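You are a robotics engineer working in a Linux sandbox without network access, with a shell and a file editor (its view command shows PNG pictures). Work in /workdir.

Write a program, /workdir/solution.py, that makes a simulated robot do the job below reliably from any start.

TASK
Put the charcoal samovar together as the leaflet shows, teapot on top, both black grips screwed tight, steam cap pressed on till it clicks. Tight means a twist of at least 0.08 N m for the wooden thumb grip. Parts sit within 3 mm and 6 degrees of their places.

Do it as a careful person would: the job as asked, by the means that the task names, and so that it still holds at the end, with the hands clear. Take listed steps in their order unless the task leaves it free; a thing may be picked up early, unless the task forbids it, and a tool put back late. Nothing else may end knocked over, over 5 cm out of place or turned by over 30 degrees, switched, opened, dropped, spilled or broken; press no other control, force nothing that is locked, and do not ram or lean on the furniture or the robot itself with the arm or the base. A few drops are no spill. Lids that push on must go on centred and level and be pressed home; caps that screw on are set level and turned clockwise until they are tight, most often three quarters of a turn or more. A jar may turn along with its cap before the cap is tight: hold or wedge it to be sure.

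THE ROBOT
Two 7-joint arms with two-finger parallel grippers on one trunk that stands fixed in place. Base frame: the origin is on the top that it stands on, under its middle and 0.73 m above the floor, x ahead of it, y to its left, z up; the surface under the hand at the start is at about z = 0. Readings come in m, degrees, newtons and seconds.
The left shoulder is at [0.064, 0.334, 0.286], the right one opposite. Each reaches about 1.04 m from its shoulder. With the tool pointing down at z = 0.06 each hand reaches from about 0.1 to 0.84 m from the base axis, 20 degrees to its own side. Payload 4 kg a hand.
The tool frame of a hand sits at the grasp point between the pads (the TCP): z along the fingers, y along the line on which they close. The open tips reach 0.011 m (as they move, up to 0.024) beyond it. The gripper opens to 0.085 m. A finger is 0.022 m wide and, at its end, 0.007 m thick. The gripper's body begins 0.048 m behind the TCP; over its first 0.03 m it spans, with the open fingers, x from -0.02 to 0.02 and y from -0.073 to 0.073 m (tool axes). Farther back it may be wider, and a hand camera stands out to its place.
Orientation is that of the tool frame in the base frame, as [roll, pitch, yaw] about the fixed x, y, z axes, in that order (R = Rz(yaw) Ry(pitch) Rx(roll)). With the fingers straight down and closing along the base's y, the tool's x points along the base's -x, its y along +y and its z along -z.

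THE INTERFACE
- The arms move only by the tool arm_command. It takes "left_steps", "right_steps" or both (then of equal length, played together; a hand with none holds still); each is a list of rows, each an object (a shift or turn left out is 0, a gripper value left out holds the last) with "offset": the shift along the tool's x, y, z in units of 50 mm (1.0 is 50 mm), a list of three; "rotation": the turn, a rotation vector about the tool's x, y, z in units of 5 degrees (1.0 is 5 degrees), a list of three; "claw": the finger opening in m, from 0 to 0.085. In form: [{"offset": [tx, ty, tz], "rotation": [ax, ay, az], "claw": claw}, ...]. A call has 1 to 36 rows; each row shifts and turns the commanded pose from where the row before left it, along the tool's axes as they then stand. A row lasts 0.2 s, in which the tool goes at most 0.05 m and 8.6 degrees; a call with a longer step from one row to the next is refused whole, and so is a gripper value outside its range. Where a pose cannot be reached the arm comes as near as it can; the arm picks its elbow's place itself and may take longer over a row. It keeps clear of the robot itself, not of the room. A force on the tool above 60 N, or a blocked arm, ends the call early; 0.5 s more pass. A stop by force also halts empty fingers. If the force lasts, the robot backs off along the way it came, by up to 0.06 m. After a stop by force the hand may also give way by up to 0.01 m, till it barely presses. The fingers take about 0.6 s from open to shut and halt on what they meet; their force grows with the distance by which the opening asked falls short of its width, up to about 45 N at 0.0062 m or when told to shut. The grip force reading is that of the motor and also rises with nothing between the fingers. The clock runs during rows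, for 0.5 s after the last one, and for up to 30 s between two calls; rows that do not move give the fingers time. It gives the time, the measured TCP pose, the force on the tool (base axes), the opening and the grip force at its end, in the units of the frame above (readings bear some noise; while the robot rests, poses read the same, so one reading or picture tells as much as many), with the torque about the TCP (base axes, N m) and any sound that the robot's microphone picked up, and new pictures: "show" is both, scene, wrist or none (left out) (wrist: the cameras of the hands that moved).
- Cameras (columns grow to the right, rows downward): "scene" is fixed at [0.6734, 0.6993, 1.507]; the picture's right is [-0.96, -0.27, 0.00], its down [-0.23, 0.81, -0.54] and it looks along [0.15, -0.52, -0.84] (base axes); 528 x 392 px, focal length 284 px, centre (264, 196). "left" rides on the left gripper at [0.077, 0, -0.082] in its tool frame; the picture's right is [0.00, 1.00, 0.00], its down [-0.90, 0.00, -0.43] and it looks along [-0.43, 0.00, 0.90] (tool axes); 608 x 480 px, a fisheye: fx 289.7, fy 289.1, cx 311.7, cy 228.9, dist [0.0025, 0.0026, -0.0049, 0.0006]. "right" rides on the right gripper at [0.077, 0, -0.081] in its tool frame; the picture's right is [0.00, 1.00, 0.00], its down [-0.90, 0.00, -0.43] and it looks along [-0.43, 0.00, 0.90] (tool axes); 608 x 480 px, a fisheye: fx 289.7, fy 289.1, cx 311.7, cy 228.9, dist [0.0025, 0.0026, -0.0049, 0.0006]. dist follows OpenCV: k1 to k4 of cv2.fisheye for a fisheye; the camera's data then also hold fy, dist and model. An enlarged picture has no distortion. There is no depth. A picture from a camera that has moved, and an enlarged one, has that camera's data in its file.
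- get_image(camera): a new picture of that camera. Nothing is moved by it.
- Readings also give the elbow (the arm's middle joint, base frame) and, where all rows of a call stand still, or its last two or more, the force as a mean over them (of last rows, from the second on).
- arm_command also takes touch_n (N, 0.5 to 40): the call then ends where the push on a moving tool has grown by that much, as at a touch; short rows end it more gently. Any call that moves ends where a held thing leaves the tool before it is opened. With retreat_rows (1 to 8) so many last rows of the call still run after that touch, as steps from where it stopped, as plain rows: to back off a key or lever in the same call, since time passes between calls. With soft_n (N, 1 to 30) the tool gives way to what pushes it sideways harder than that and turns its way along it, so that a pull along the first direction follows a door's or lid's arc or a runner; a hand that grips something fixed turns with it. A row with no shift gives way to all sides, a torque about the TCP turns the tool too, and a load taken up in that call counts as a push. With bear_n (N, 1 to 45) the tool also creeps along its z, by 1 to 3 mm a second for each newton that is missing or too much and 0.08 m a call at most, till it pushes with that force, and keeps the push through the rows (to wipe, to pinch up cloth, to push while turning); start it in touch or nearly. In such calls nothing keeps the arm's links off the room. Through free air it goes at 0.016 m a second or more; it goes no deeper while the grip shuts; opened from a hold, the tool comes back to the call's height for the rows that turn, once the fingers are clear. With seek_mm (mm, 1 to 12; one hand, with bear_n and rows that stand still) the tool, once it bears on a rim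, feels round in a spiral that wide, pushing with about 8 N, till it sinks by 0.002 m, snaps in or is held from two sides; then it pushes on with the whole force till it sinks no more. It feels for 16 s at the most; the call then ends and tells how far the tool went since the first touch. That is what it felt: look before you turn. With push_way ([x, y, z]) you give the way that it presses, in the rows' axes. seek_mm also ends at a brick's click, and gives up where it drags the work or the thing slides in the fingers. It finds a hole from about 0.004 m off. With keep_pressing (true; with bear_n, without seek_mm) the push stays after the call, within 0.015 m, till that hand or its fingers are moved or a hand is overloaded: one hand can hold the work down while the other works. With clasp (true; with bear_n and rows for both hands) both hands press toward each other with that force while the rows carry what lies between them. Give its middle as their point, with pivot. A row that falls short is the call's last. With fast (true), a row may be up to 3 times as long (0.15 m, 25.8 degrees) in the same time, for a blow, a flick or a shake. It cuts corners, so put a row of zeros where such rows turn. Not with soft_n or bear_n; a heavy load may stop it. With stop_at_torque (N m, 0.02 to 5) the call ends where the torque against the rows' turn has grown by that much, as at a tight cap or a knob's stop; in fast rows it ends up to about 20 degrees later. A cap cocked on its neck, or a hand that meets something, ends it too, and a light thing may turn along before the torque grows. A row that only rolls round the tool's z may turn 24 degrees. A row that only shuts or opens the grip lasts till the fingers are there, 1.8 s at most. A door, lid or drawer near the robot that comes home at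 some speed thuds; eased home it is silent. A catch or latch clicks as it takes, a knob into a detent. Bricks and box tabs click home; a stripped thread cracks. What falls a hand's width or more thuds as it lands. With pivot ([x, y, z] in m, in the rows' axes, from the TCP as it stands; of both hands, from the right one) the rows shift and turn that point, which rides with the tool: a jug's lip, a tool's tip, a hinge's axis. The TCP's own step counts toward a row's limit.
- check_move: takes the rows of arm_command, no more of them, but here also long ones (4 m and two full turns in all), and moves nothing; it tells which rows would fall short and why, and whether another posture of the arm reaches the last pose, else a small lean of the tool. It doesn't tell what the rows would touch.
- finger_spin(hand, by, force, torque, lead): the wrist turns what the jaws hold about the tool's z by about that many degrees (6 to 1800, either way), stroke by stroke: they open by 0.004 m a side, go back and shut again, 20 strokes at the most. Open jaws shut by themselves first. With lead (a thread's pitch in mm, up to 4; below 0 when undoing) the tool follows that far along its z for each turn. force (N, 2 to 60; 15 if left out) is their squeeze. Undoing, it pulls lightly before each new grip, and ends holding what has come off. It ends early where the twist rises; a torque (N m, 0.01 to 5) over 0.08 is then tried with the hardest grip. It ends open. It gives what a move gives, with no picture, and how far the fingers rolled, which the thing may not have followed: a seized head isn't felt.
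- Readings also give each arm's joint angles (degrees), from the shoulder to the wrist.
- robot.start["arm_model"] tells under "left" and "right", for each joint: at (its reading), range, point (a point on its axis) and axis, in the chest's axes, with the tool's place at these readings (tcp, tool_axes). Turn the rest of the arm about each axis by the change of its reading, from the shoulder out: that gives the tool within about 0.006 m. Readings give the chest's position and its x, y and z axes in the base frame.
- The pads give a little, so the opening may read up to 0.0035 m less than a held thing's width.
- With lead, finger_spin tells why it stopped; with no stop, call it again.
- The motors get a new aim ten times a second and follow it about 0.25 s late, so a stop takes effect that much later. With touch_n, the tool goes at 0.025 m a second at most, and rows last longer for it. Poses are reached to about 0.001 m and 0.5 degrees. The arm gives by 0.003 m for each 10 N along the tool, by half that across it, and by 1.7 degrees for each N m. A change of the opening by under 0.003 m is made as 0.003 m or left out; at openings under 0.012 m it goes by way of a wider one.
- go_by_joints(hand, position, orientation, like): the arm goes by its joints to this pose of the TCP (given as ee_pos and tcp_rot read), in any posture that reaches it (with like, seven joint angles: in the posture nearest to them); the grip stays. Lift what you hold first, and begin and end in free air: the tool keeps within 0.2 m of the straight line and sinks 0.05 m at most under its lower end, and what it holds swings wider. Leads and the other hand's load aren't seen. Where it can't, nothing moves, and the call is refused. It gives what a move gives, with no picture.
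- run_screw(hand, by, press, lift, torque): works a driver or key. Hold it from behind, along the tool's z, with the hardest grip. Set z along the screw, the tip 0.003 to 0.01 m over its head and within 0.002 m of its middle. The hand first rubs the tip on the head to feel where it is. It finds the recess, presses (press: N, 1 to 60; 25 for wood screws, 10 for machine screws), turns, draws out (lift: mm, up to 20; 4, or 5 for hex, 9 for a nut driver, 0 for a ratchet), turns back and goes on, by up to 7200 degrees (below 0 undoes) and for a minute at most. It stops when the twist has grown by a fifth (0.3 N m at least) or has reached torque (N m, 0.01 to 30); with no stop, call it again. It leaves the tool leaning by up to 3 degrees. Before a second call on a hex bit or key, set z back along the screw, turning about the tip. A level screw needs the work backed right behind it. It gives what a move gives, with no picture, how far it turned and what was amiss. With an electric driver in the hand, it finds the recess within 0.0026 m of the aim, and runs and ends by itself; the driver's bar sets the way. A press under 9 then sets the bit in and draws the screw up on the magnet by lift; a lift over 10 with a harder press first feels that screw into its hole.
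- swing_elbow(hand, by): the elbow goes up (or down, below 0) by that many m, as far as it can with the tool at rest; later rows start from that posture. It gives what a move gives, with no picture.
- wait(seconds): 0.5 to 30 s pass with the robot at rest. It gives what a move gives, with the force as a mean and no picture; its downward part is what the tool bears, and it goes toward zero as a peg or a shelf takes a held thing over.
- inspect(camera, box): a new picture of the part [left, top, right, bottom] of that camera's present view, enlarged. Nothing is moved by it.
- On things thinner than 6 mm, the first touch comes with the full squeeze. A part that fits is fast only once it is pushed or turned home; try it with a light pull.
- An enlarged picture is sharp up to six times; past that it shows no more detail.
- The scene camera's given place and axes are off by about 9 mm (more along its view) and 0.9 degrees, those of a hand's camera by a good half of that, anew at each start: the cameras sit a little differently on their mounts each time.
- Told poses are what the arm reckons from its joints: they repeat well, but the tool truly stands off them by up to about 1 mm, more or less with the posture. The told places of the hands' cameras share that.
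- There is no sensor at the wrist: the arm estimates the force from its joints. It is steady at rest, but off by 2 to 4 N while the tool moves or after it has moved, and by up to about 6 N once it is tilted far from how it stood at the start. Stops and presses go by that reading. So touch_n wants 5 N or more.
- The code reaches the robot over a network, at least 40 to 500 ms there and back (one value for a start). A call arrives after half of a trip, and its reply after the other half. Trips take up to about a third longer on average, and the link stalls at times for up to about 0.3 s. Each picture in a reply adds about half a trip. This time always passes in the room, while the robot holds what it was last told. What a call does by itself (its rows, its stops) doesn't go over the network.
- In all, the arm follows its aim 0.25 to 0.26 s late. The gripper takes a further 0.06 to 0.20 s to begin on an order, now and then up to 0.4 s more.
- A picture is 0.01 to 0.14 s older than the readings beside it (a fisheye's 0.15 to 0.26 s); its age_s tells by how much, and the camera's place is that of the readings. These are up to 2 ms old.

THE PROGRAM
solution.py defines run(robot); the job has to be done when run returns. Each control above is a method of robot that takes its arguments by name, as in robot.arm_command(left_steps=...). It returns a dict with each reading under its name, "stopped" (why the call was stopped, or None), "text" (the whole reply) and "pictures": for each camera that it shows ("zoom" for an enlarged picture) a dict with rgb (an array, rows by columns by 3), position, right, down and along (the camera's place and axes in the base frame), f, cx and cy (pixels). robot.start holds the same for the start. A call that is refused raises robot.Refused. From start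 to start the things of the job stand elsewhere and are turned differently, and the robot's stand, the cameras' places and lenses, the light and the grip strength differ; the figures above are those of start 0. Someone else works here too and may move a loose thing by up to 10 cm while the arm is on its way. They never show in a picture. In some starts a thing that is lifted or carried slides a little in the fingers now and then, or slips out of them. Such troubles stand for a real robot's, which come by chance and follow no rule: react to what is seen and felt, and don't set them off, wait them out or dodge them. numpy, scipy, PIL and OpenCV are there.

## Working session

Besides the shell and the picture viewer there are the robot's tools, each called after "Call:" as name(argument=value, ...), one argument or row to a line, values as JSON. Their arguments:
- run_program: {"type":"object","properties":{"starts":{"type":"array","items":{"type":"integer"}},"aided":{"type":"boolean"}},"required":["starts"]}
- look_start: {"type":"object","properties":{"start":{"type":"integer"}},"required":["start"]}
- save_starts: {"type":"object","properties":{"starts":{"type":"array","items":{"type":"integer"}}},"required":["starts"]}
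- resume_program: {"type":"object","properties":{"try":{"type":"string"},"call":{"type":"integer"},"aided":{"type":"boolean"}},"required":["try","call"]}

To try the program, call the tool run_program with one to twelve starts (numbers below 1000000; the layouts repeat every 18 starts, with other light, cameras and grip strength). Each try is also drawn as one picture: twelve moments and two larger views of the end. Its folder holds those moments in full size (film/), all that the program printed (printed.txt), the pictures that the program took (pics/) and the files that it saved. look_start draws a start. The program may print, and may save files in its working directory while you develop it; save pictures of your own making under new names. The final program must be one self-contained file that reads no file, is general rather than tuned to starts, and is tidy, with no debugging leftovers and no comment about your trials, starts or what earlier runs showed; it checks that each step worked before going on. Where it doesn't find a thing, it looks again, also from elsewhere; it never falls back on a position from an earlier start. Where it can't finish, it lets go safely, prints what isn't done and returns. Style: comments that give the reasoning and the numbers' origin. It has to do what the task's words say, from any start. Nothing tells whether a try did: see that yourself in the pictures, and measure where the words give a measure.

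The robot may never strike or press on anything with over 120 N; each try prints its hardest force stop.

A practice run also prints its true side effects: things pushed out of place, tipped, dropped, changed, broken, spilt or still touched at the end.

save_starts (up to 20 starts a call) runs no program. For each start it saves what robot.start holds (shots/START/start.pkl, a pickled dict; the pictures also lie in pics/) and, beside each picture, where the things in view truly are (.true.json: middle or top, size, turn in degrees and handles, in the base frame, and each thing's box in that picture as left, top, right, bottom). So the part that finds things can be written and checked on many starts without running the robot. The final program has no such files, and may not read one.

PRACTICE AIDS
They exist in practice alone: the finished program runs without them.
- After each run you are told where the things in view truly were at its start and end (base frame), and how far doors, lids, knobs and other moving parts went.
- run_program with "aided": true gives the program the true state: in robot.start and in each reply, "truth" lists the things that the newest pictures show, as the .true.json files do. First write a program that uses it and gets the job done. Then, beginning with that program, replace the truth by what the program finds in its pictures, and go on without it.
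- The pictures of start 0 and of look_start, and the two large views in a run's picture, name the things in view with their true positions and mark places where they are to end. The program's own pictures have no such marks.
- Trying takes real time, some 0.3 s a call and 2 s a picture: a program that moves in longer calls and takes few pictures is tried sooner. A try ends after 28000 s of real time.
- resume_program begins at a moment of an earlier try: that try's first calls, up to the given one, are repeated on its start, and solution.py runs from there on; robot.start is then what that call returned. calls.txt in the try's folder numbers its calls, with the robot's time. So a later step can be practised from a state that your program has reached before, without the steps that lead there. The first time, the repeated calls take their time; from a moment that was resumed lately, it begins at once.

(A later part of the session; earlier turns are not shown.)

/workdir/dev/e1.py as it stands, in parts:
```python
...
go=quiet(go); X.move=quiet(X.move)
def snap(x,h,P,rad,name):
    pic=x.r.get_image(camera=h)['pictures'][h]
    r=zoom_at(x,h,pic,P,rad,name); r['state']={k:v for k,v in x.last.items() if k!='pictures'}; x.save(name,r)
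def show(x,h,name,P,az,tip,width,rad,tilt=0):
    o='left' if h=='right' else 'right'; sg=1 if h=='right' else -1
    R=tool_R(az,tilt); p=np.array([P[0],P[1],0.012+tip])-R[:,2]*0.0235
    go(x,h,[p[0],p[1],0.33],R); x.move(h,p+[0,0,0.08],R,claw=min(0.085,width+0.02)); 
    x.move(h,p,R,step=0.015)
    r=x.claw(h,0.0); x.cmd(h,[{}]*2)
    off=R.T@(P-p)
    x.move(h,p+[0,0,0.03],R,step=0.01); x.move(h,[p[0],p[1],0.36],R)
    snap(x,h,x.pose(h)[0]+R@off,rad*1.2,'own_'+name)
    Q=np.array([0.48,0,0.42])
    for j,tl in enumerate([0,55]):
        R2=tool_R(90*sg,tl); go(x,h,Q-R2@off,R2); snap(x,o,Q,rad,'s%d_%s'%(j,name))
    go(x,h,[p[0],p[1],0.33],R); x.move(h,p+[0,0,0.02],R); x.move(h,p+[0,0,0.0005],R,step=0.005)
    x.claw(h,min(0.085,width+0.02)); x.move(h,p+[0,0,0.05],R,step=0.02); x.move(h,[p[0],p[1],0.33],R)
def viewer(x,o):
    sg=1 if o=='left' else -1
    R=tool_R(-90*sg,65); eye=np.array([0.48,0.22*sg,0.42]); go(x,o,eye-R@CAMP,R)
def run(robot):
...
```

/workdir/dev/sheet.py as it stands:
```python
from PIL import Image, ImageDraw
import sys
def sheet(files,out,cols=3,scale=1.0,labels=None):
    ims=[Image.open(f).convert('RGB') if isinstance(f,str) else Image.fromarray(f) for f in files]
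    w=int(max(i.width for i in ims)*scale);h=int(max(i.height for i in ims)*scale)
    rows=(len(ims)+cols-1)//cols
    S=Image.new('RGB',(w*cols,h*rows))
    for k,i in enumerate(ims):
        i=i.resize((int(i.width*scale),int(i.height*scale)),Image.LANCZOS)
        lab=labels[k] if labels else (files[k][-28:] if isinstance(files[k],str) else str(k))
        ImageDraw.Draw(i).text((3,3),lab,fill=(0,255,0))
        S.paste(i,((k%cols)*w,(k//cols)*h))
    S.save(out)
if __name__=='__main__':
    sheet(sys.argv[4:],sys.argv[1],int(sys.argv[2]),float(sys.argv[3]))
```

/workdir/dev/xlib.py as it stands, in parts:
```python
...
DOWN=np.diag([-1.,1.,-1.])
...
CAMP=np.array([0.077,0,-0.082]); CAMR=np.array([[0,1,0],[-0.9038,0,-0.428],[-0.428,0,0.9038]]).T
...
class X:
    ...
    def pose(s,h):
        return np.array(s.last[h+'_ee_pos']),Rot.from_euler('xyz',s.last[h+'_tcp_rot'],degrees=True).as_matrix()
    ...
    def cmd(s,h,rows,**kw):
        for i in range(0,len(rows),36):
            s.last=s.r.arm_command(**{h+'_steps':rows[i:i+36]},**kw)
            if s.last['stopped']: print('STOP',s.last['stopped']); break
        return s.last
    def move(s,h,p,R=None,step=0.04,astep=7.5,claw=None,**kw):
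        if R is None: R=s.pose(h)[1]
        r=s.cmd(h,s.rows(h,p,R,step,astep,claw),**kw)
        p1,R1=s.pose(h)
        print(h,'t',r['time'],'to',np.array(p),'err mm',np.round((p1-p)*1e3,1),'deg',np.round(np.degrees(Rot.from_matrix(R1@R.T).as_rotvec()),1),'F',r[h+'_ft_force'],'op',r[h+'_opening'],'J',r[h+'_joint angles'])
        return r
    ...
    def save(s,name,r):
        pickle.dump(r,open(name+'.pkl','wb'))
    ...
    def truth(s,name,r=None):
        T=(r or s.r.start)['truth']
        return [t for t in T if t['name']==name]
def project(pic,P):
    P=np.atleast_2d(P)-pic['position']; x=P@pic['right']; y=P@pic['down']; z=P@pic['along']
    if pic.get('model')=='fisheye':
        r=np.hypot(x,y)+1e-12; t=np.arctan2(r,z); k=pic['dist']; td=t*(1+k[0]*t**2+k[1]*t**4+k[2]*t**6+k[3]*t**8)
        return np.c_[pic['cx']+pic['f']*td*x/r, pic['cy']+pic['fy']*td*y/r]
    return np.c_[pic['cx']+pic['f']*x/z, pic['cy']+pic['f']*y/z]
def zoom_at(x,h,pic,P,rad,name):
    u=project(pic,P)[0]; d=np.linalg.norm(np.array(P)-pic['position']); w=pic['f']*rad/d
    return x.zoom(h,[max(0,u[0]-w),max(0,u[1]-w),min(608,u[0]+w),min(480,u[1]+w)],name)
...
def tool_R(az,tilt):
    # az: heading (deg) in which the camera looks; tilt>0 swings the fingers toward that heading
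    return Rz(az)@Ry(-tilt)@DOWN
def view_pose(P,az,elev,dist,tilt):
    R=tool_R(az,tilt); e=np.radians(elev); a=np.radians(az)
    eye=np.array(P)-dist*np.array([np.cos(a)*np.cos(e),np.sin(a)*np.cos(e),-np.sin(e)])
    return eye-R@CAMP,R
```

View /workdir/viz/a.png

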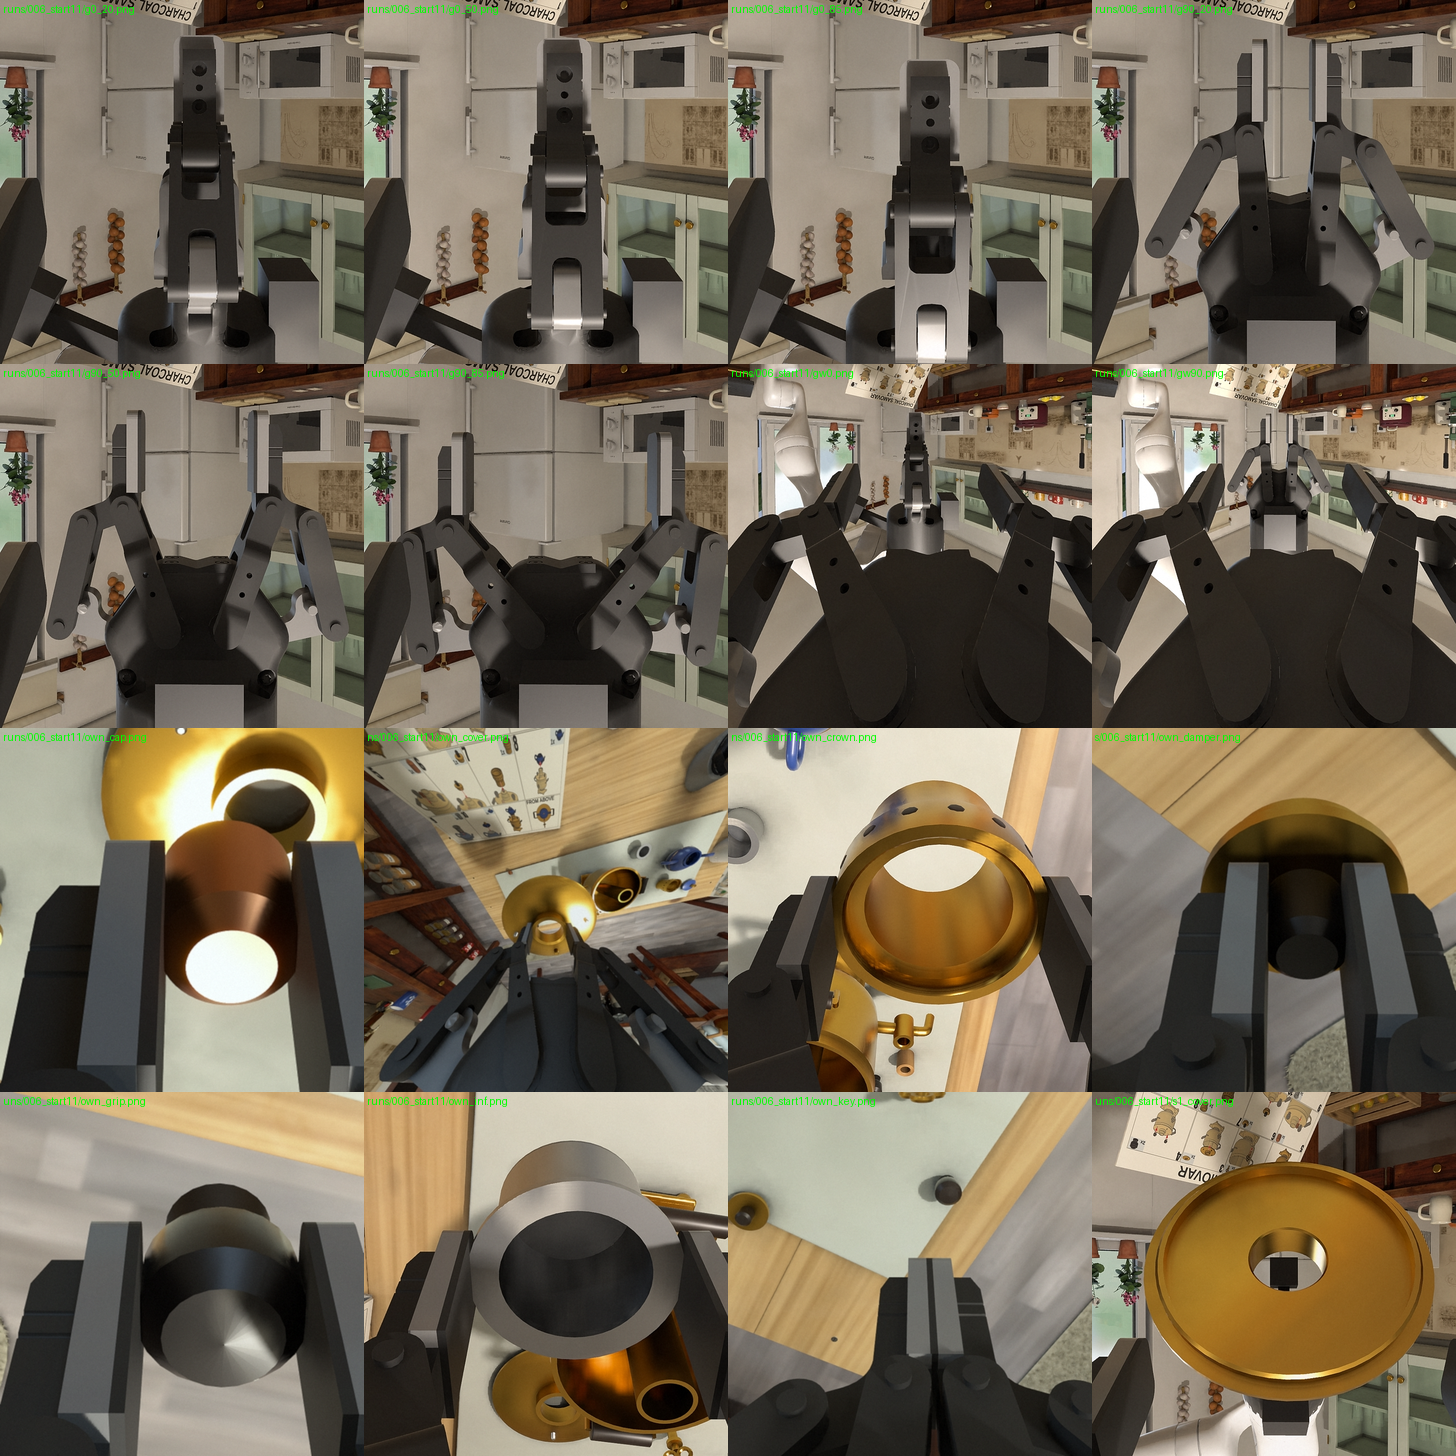

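```bash
cd /workdir; python3 - <<'E'
s=open('dev/e1.py').read()
s=s.replace('0.48,0,0.42','0.42,0,0.33').replace('[0.48,0.22*sg,0.42]','[0.42,0.22*sg,0.33]').replace('p[1],0.33]','p[1],0.27]').replace('p[1],0.36]','p[1],0.29]')
i=s.index('def run')
s=s[:i]+'''
def views(x,h,name,P,rad,L):
    for j,(az,elev,dist,tilt) in enumerate(L):
        p,R=view_pose(P,az,elev,dist,tilt)
        up=p+[0,0,max(0,0.3-p[2])]
        if go(x,h,up,R) is None: continue
        x.move(h,p,R)
        snap(x,h,P,rad,'z_%s_%d'%(name,j))
        x.move(h,up,R)
def run(robot):
    x=X(robot)
    C=lambda n,k=0: np.array(x.truth(n)[k]['centre'])
    go(x,'right',[0.45,-0.3,0.38],DOWN)
    viewer(x,'left')
    show(x,'right','key',C('tap key'),x.truth('tap key')[0]['yaw'],0.04,0.01,0.04)
    show(x,'right','cap',C('steam cap'),90,0.007,0.016,0.017)
    g=sorted(x.truth('wooden thumb grip'),key=lambda t:t['centre'][0])[0]
    show(x,'right','grip',np.array(g['centre']),60,0.013,0.023,0.02)
    show(x,'right','damper',C('chimney damper'),0,0.013,0.016,0.025,tilt=0)
    show(x,'right','cover',C('ring cover'),30,0.016,0.045,0.085)
    go(x,'left',[0.4,0.3,0.38],DOWN)
    viewer(x,'right')
    show(x,'left','inf',C('leaf infuser'),-40,0.027,0.051,0.035)
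    show(x,'left','crown',C('teapot crown'),-40,0.032,0.058,0.04)
    go(x,'right',[0.45,-0.3,0.38],DOWN)
    views(x,'left','pot',C('brewing teapot'),0.085,[(42,35,0.2,15),(42,88,0.25,0)])
    views(x,'left','lid',C('teapot cover'),0.035,[(-160,30,0.2,20)])
    B=C('charcoal samovar'); a=np.radians(41); tap=B+0.1*np.array([np.cos(a),np.sin(a),0])
    views(x,'left','tap',tap*[1,1,0]+[0,0,0.09],0.05,[(-49,35,0.22,15),(-49,80,0.28,0)])
    views(x,'left','body',B,0.13,[(-49,30,0.33,25)])
'''
open('dev/e1.py','w').write(s)
E
cat dev/xlib.py dev/e1.py > solution.py
```

```text
(no output)
```

Call:
run_program(
  starts=[11],
  aided=true,
)

```text
start 11: the program ran to its end; ended at 353 s after 180 calls; force stops 0; side effects: none; picture: runs/007_start11/film.png
truly, at the start (base frame, m): charcoal samovar middle [0.476, -0.045, 0.112], turned 131.0 degrees; tap key middle [0.701, -0.183, 0.042], turned 73.0 degrees; ring cover middle [0.572, -0.247, 0.025], turned 134.0 degrees; chimney damper middle [0.766, -0.361, 0.025], turned -1.0 degrees; teapot crown middle [0.28, 0.23, 0.035], turned 126.0 degrees; brewing teapot middle [0.203, 0.161, 0.045], turned 132.0 degrees; leaf infuser middle [0.263, 0.006, 0.031], turned -32.0 degrees; teapot cover middle [0.22, 0.34, 0.027], turned 53.0 degrees; wooden thumb grip middle [0.793, -0.184, 0.025], turned 92.0 degrees; wooden thumb grip middle [0.649, -0.159, 0.025], turned 165.0 degrees; steam cap middle [0.6, -0.423, 0.021], turned 168.0 degrees; samovar leaflet middle [0.403, -0.541, 0.133], turned 127.0 degrees; samovar board middle [0.449, -0.04, 0.018], turned 134.0 degrees
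truly, at the end (base frame, m): charcoal samovar middle [0.476, -0.045, 0.112], turned 131.0 degrees; tap key middle [0.7, -0.182, 0.042], turned 73.0 degrees; ring cover middle [0.571, -0.247, 0.025], turned 135.0 degrees; chimney damper middle [0.765, -0.36, 0.025], turned 0.0 degrees; teapot crown middle [0.28, 0.23, 0.035], turned 126.0 degrees; brewing teapot middle [0.203, 0.161, 0.045], turned 132.0 degrees; leaf infuser middle [0.263, 0.007, 0.031], turned -32.0 degrees; teapot cover middle [0.22, 0.34, 0.027], turned 53.0 degrees; wooden thumb grip middle [0.793, -0.184, 0.025], turned 92.0 degrees; wooden thumb grip middle [0.648, -0.159, 0.025], turned 163.0 degrees; steam cap middle [0.599, -0.422, 0.021], turned 167.0 degrees; samovar board middle [0.449, -0.04, 0.018], turned 134.0 degrees; samovar leaflet middle [0.403, -0.541, 0.133], turned 127.0 degrees
right claw 0.0 0.0051 24.2 [0.6, 1.3, 0.6]
right claw 0.03 0.0301 0.2 [-0.1, 1.5, 0.4]
right claw 0.0 0.0157 27.3 [0.6, 1.7, -0.1]
right claw 0.036000000000000004 0.0355 0.0 [0.4, 0.3, 0.3]
right claw 0.0 0.0227 27.3 [-0.3, 1.6, 0.7]
right claw 0.043 0.0435 0.1 [0.0, 1.2, 0.6]
unreachable right [np.float64(0.766), np.float64(-0.361), 0.27] 0.02301213932457416
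right claw 0.0 0.0141 26.8 [0.3, 1.9, 2.1]
refused it found no way there; nothing moved
unreachable right [np.float64(0.766), np.float64(-0.361), 0.27] 0.02301213932457416
right claw 0.036000000000000004 0.0355 0.0 [0.0, 0.5, 0.7]
right claw 0.0 0.0483 26.6 [-0.2, 1.8, -0.1]
right claw 0.065 0.0653 0.0 [1.6, 0.4, 0.6]
left claw 0.0 0.0504 26.9 [-1.0, -0.1, 1.4]
left claw 0.071 0.0712 0.1 [-1.2, -0.4, 1.7]
left claw 0.0 0.0563 26.8 [-1.1, 0.1, 1.6]
left claw 0.078 0.0787 0.0 [-0.5, -0.4, 2.1]
```

```bash
cd /workdir; cd runs/007_start11; python3 ../../dev/sheet.py ../../viz/a.png 5 0.6 s0_{key,cap,grip,damper,cover}.png s1_{key,cap,grip,damper,cover}.png s[01]_{inf,crown}.png own_key.png z_*.png
```

```text
(no output)
```

View /workdir/viz/a.png

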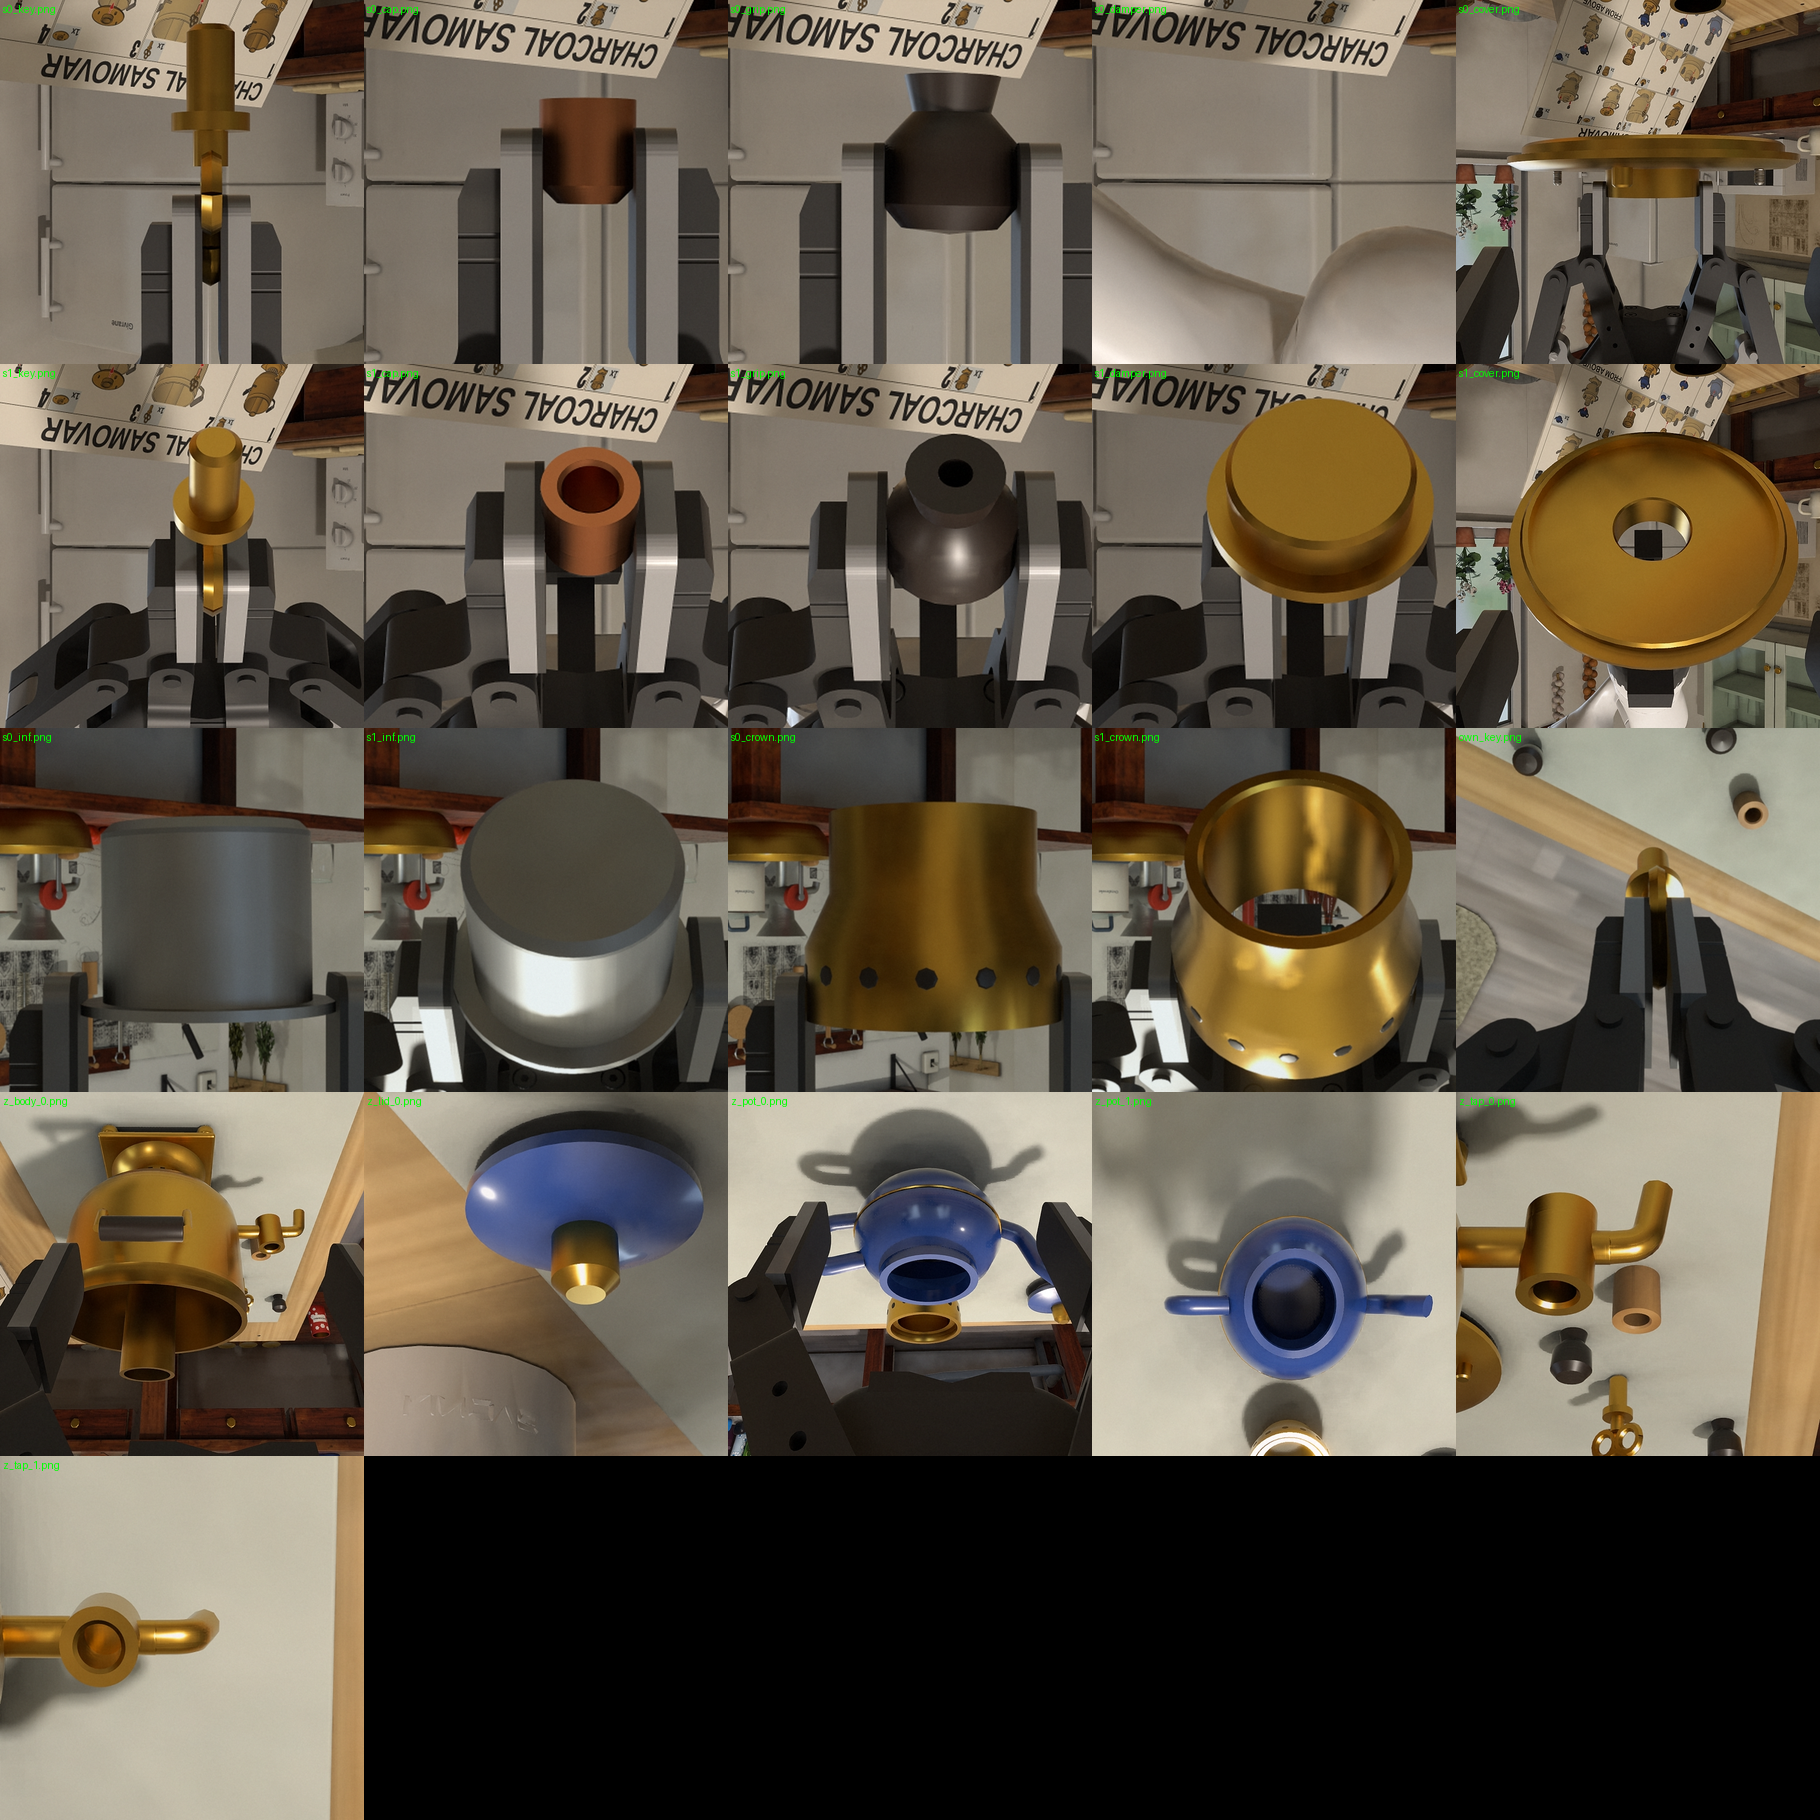

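```bash
cd /workdir
cat > dev/rect.py <<'E'
exec(open('dev/xlib.py').read())
import sys; sys.path.insert(0,'dev')
from sheet import sheet
def load(f): return pickle.load(open(f,'rb'))['pictures']['zoom']
def rect(pic,O,U,V,half,N=600,tick=5,gain=1.0):
    g=(np.arange(N)-N/2+.5)/N*2*half; a,b=np.meshgrid(g,-g)
    uv=project(pic,O+a.reshape(-1,1)*U+b.reshape(-1,1)*V).reshape(N,N,2).astype('f4')-0.5
    im=cv2.remap(pic['rgb'],uv[...,0],uv[...,1],cv2.INTER_CUBIC); im=(255*(im/255.)**0.7).astype('u1')
    ov=im.copy(); k=int(half*1000/tick)
    for i in range(-k,k+1):
        c=int(round(N/2+i*tick/1000/half*N/2))
        cv2.line(ov,(c,0),(c,N),(0,255,255),1); cv2.line(ov,(0,c),(N,c),(0,255,255),1)
    im=cv2.addWeighted(im,.75,ov,.25,0)
    for i in range(-k,k+1):
        c=int(round(N/2+i*tick/1000/half*N/2))
        cv2.putText(im,str(i*tick),(c-8,N-5),0,.35,(255,255,0)); cv2.putText(im,str(-i*tick),(2,c+4),0,.35,(255,255,0))
    return im
if __name__=='__main__':
    Q=np.array([.42,0,.33]); ims=[]
    for n,h in [('key',.035),('cap',.015),('grip',.018),('cover',.08),('inf',.032),('crown',.035)]:
        ims.append(rect(load(f'runs/007_start11/s0_{n}.pkl'),Q,np.array([1.,0,0]),np.array([0,0,1.]),h,tick=10 if n=='cover' else 5))
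    sheet(ims,'viz/a.png',3)
E
python3 dev/rect.py
```

```text
(no output)
```

View /workdir/viz/a.png

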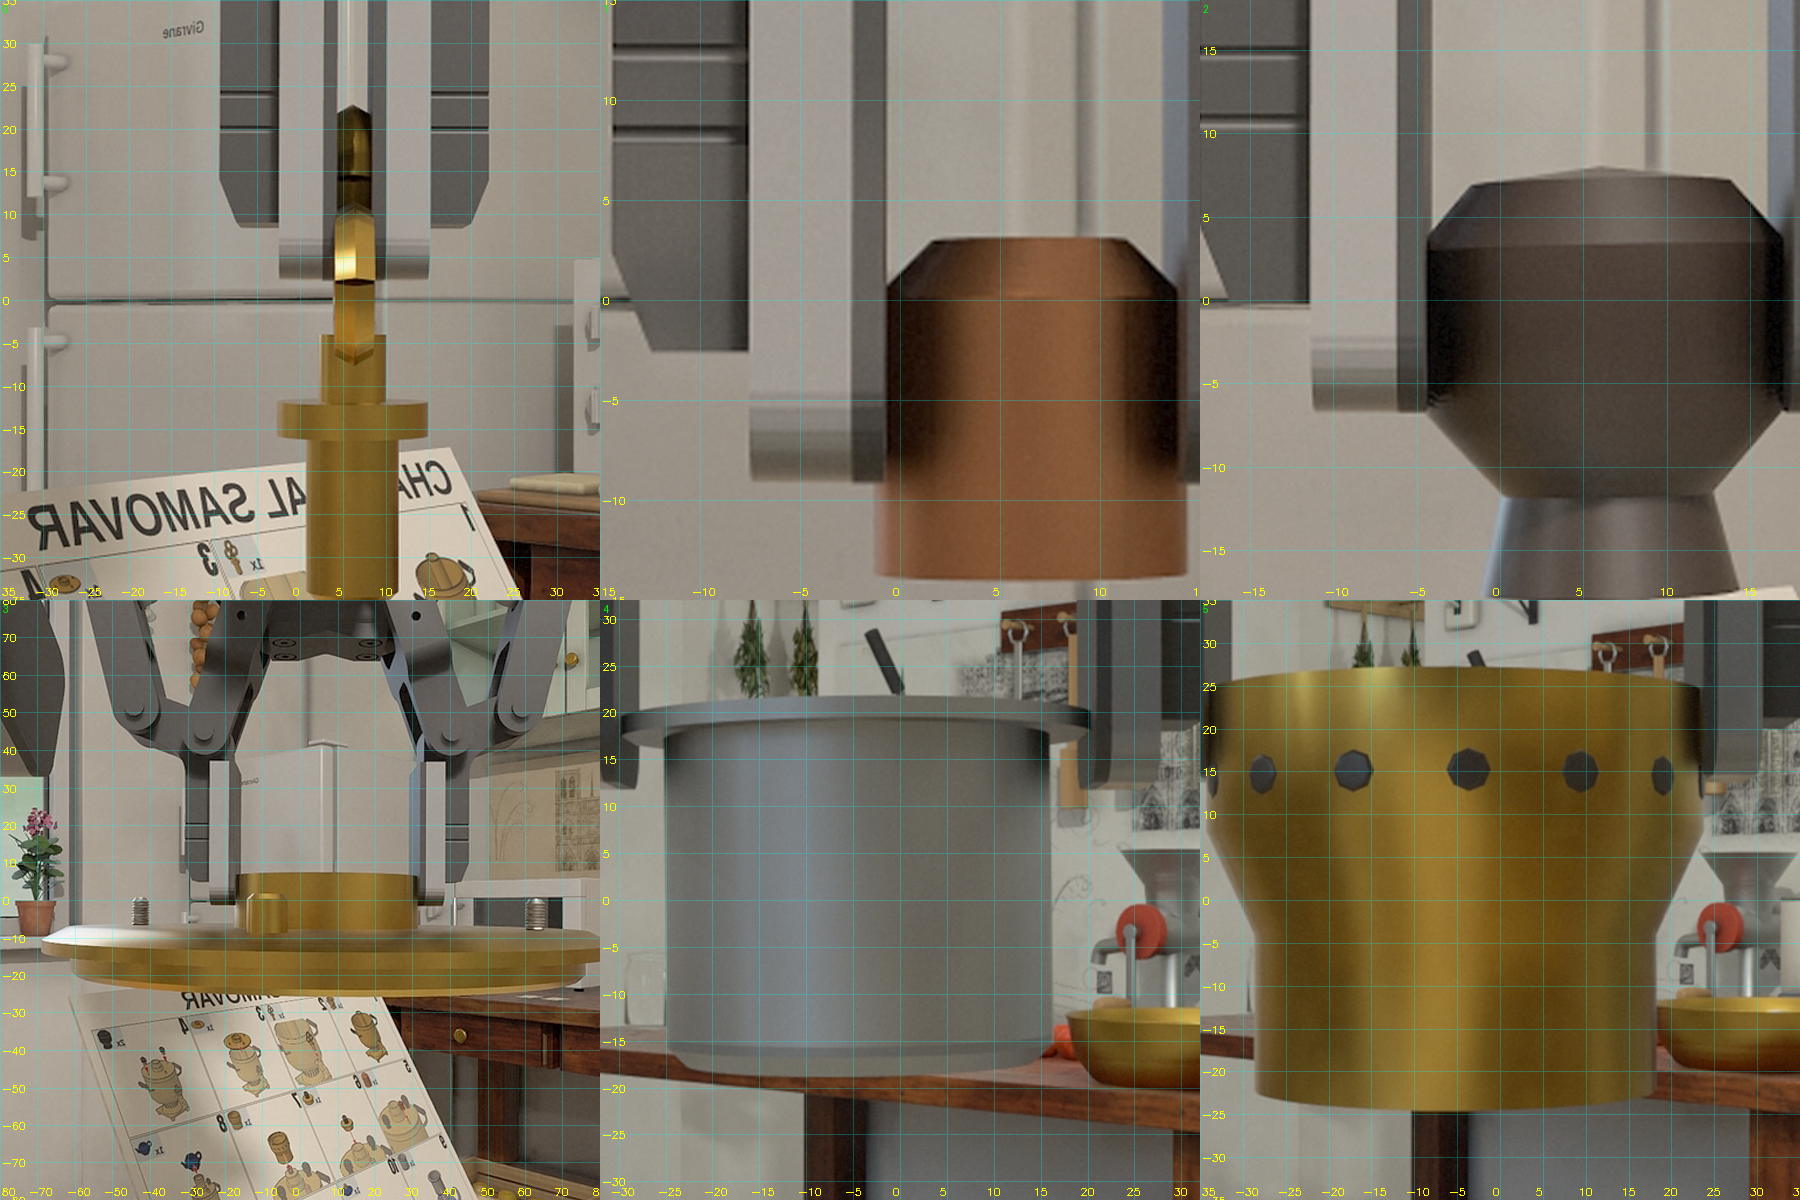

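```bash
cd /workdir; cat > dev/e1.py <<'E'
import io,contextlib
def quiet(f):
    def g(*a,**k):
        b=io.StringIO()
        with contextlib.redirect_stdout(b): r=f(*a,**k)
        for l in b.getvalue().splitlines():
            if any(w in l for w in('STOP','refused','unreach')): print(l)
        return r
    return g
go=quiet(go); X.move=quiet(X.move)
def snap(x,h,P,rad,name):
    pic=dict(x.r.start['pictures'][h]); p,R=x.pose(h)
    pic['position']=p+R@CAMP; pic['right'],pic['down'],pic['along']=(R@CAMR).T
    r=zoom_at(x,h,pic,P,rad,name); r['state']={k:v for k,v in x.last.items() if k!='pictures'}; x.save(name,r)
def settle(x,h):
    a=x.pose(h)[0]; x.cmd(h,[{}]*2); b=x.pose(h)[0]; x.last=x.r.wait(seconds=1); print('settle',np.round((b-a)*1e3,1),np.round((x.pose(h)[0]-b)*1e3,1),end='; ')
def views(x,h,name,P,rad,L):
    for j,(az,elev,dist,tilt) in enumerate(L):
        p,R=view_pose(P,az,elev,dist,tilt)
        up=p+[0,0,max(0,0.29-p[2])]
        if go(x,h,up,R) is None: continue
        x.move(h,p,R); x.cmd(h,[{}]*2)
        snap(x,h,P,rad,'%s_%s_%d'%(h[0],name,j))
        x.move(h,up,R)
def run(robot):
    x=X(robot)
    C=lambda n,k=0: np.array(x.truth(n)[k]['centre'])
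    B=C('charcoal samovar'); yaw=x.truth('charcoal samovar')[0]['yaw']; a=np.radians(yaw-90); f=np.array([np.cos(a),np.sin(a),0])
    A=B*[1,1,0]-0.03*f; top=A+[0,0,0.18]
    for h,o,sg in (('right','left',1),('left','right',-1)):
        go(x,o,[0.4,0.35*sg,0.36],DOWN)
        p=A+[0,0,0.33]
        go(x,h,p,tool_R(30*sg,0))
        for j,az in enumerate((30,-45,105)):
            x.move(h,p,tool_R(az*sg,0)); settle(x,h); snap(x,h,top,0.12,'%s_cal_%d'%(h[0],j))
        for j,(d,t) in enumerate((([-0.08,-0.06*sg,0],0),([0.05,0.04*sg,0],0),([-0.04,-0.04*sg,-0.05],25))):
            x.move(h,p+d,tool_R(30*sg,t)); settle(x,h); snap(x,h,top,0.12,'%s_cal_%d'%(h[0],j+3))
        if h=='right':
            views(x,h,'tap',A+0.1*f+[0,0,0.09],0.04,[(yaw+10,40,0.2,10),(yaw,85,0.26,0),(yaw+60,45,0.2,10)])
            views(x,h,'body',A+[0,0,0.11],0.14,[(yaw+70,25,0.34,30),(yaw,35,0.36,20)])
            views(x,h,'cover',C('ring cover'),0.085,[(0,85,0.22,0),(60,40,0.22,10),(170,45,0.22,10)])
            views(x,h,'damper',C('chimney damper'),0.03,[(0,35,0.18,10),(-50,60,0.2,0)])
            views(x,h,'key',C('tap key'),0.04,[(-17+180,35,0.2,10),(30,50,0.2,0)])
        else:
            y=x.truth('brewing teapot')[0]['yaw']
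            views(x,h,'pot',C('brewing teapot'),0.085,[(y+90,20,0.26,35),(y-90,45,0.22,10),(y-90,88,0.25,0),(y-150,50,0.22,5)])
            views(x,h,'lid',C('teapot cover'),0.035,[(-160,20,0.2,35),(-120,60,0.2,0)])
            views(x,h,'crown',C('teapot crown'),0.04,[(-120,45,0.2,5),(-60,75,0.2,0)])
            views(x,h,'inf',C('leaf infuser'),0.035,[(-100,45,0.2,5),(-30,75,0.2,0)])
E
cat dev/xlib.py dev/e1.py > solution.py
```

```text
(no output)
```

Call:
run_program(
  starts=[29],
  aided=true,
)

```text
start 29: the program ran to its end; ended at 303 s after 142 calls; force stops 0; side effects: none; picture: runs/008_start29/film.png
truly, at the start (base frame, m): charcoal samovar middle [0.476, -0.045, 0.112], turned 131.0 degrees; tap key middle [0.701, -0.183, 0.042], turned 73.0 degrees; ring cover middle [0.572, -0.247, 0.025], turned 134.0 degrees; chimney damper middle [0.766, -0.361, 0.025], turned -1.0 degrees; teapot crown middle [0.28, 0.23, 0.035], turned 126.0 degrees; brewing teapot middle [0.203, 0.161, 0.045], turned 132.0 degrees; leaf infuser middle [0.263, 0.006, 0.031], turned -32.0 degrees; teapot cover middle [0.22, 0.34, 0.027], turned 53.0 degrees; wooden thumb grip middle [0.793, -0.184, 0.025], turned 92.0 degrees; wooden thumb grip middle [0.649, -0.159, 0.025], turned 165.0 degrees; steam cap middle [0.6, -0.423, 0.021], turned 168.0 degrees; samovar board middle [0.449, -0.04, 0.018], turned 134.0 degrees; samovar leaflet middle [0.403, -0.541, 0.133], turned 127.0 degrees
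truly, at the end (base frame, m): charcoal samovar middle [0.476, -0.045, 0.112], turned 131.0 degrees; tap key middle [0.701, -0.183, 0.042], turned 73.0 degrees; ring cover middle [0.572, -0.247, 0.025], turned 134.0 degrees; chimney damper middle [0.763, -0.28, 0.025], turned 1.0 degrees; teapot crown middle [0.28, 0.23, 0.035], turned 126.0 degrees; brewing teapot middle [0.203, 0.161, 0.045], turned 132.0 degrees; leaf infuser middle [0.263, 0.006, 0.031], turned -32.0 degrees; teapot cover middle [0.22, 0.34, 0.027], turned 53.0 degrees; wooden thumb grip middle [0.793, -0.184, 0.025], turned 92.0 degrees; steam cap middle [0.6, -0.423, 0.021], turned 168.0 degrees; samovar board middle [0.449, -0.04, 0.018], turned 134.0 degrees; samovar leaflet middle [0.403, -0.541, 0.133], turned 127.0 degrees
settle [ 0.   0.  -0.1] [0. 0. 0.]; settle [-0.1  0.1  0. ] [0. 0. 0.]; settle [-0.1  0.1  0.3] [ 0.1  0.  -0.1]; settle [ 0.  -0.1 -0.3] [-0.1  0.   0. ]; settle [0.  0.7 0.2] [0.  0.  0.1]; settle [ 0.6  0.3 -0.2] [0. 0. 0.]; unreachable right [0.5792 0.0107 0.29  ] 0.01415650224905645
unreachable right [0.6405 0.0072 0.29  ] 0.12425656835612552
unreachable right [ 0.7512 -0.3434  0.29  ] 0.018878703860586665
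unreachable right [ 0.7715 -0.2046  0.29  ] 0.07170610344362668
settle [-0.1 -0.1  0. ] [ 0.   0.  -0.1]; settle [ 0.5 -0.2 -1.3] [0. 0. 0.]; settle [-0.5  0.1  0. ] [0. 0. 0.]; settle [ 0.   0.  -0.1] [0. 0. 0.]; settle [0.  0.  0.2] [ 0.   0.  -0.1]; settle [ 0.4  0.1 -0.8] [ 0.   0.  -0.1];
```

```bash
cd /workdir; cd runs/008*; python3 ../../dev/sheet.py ../../viz/a.png 6 0.5 r_cal_{0,3,5}.png r_[tbk]*.png r_co*.png r_d*.png l_[pli]*.png l_cr*.png
```

```text
(no output)
```

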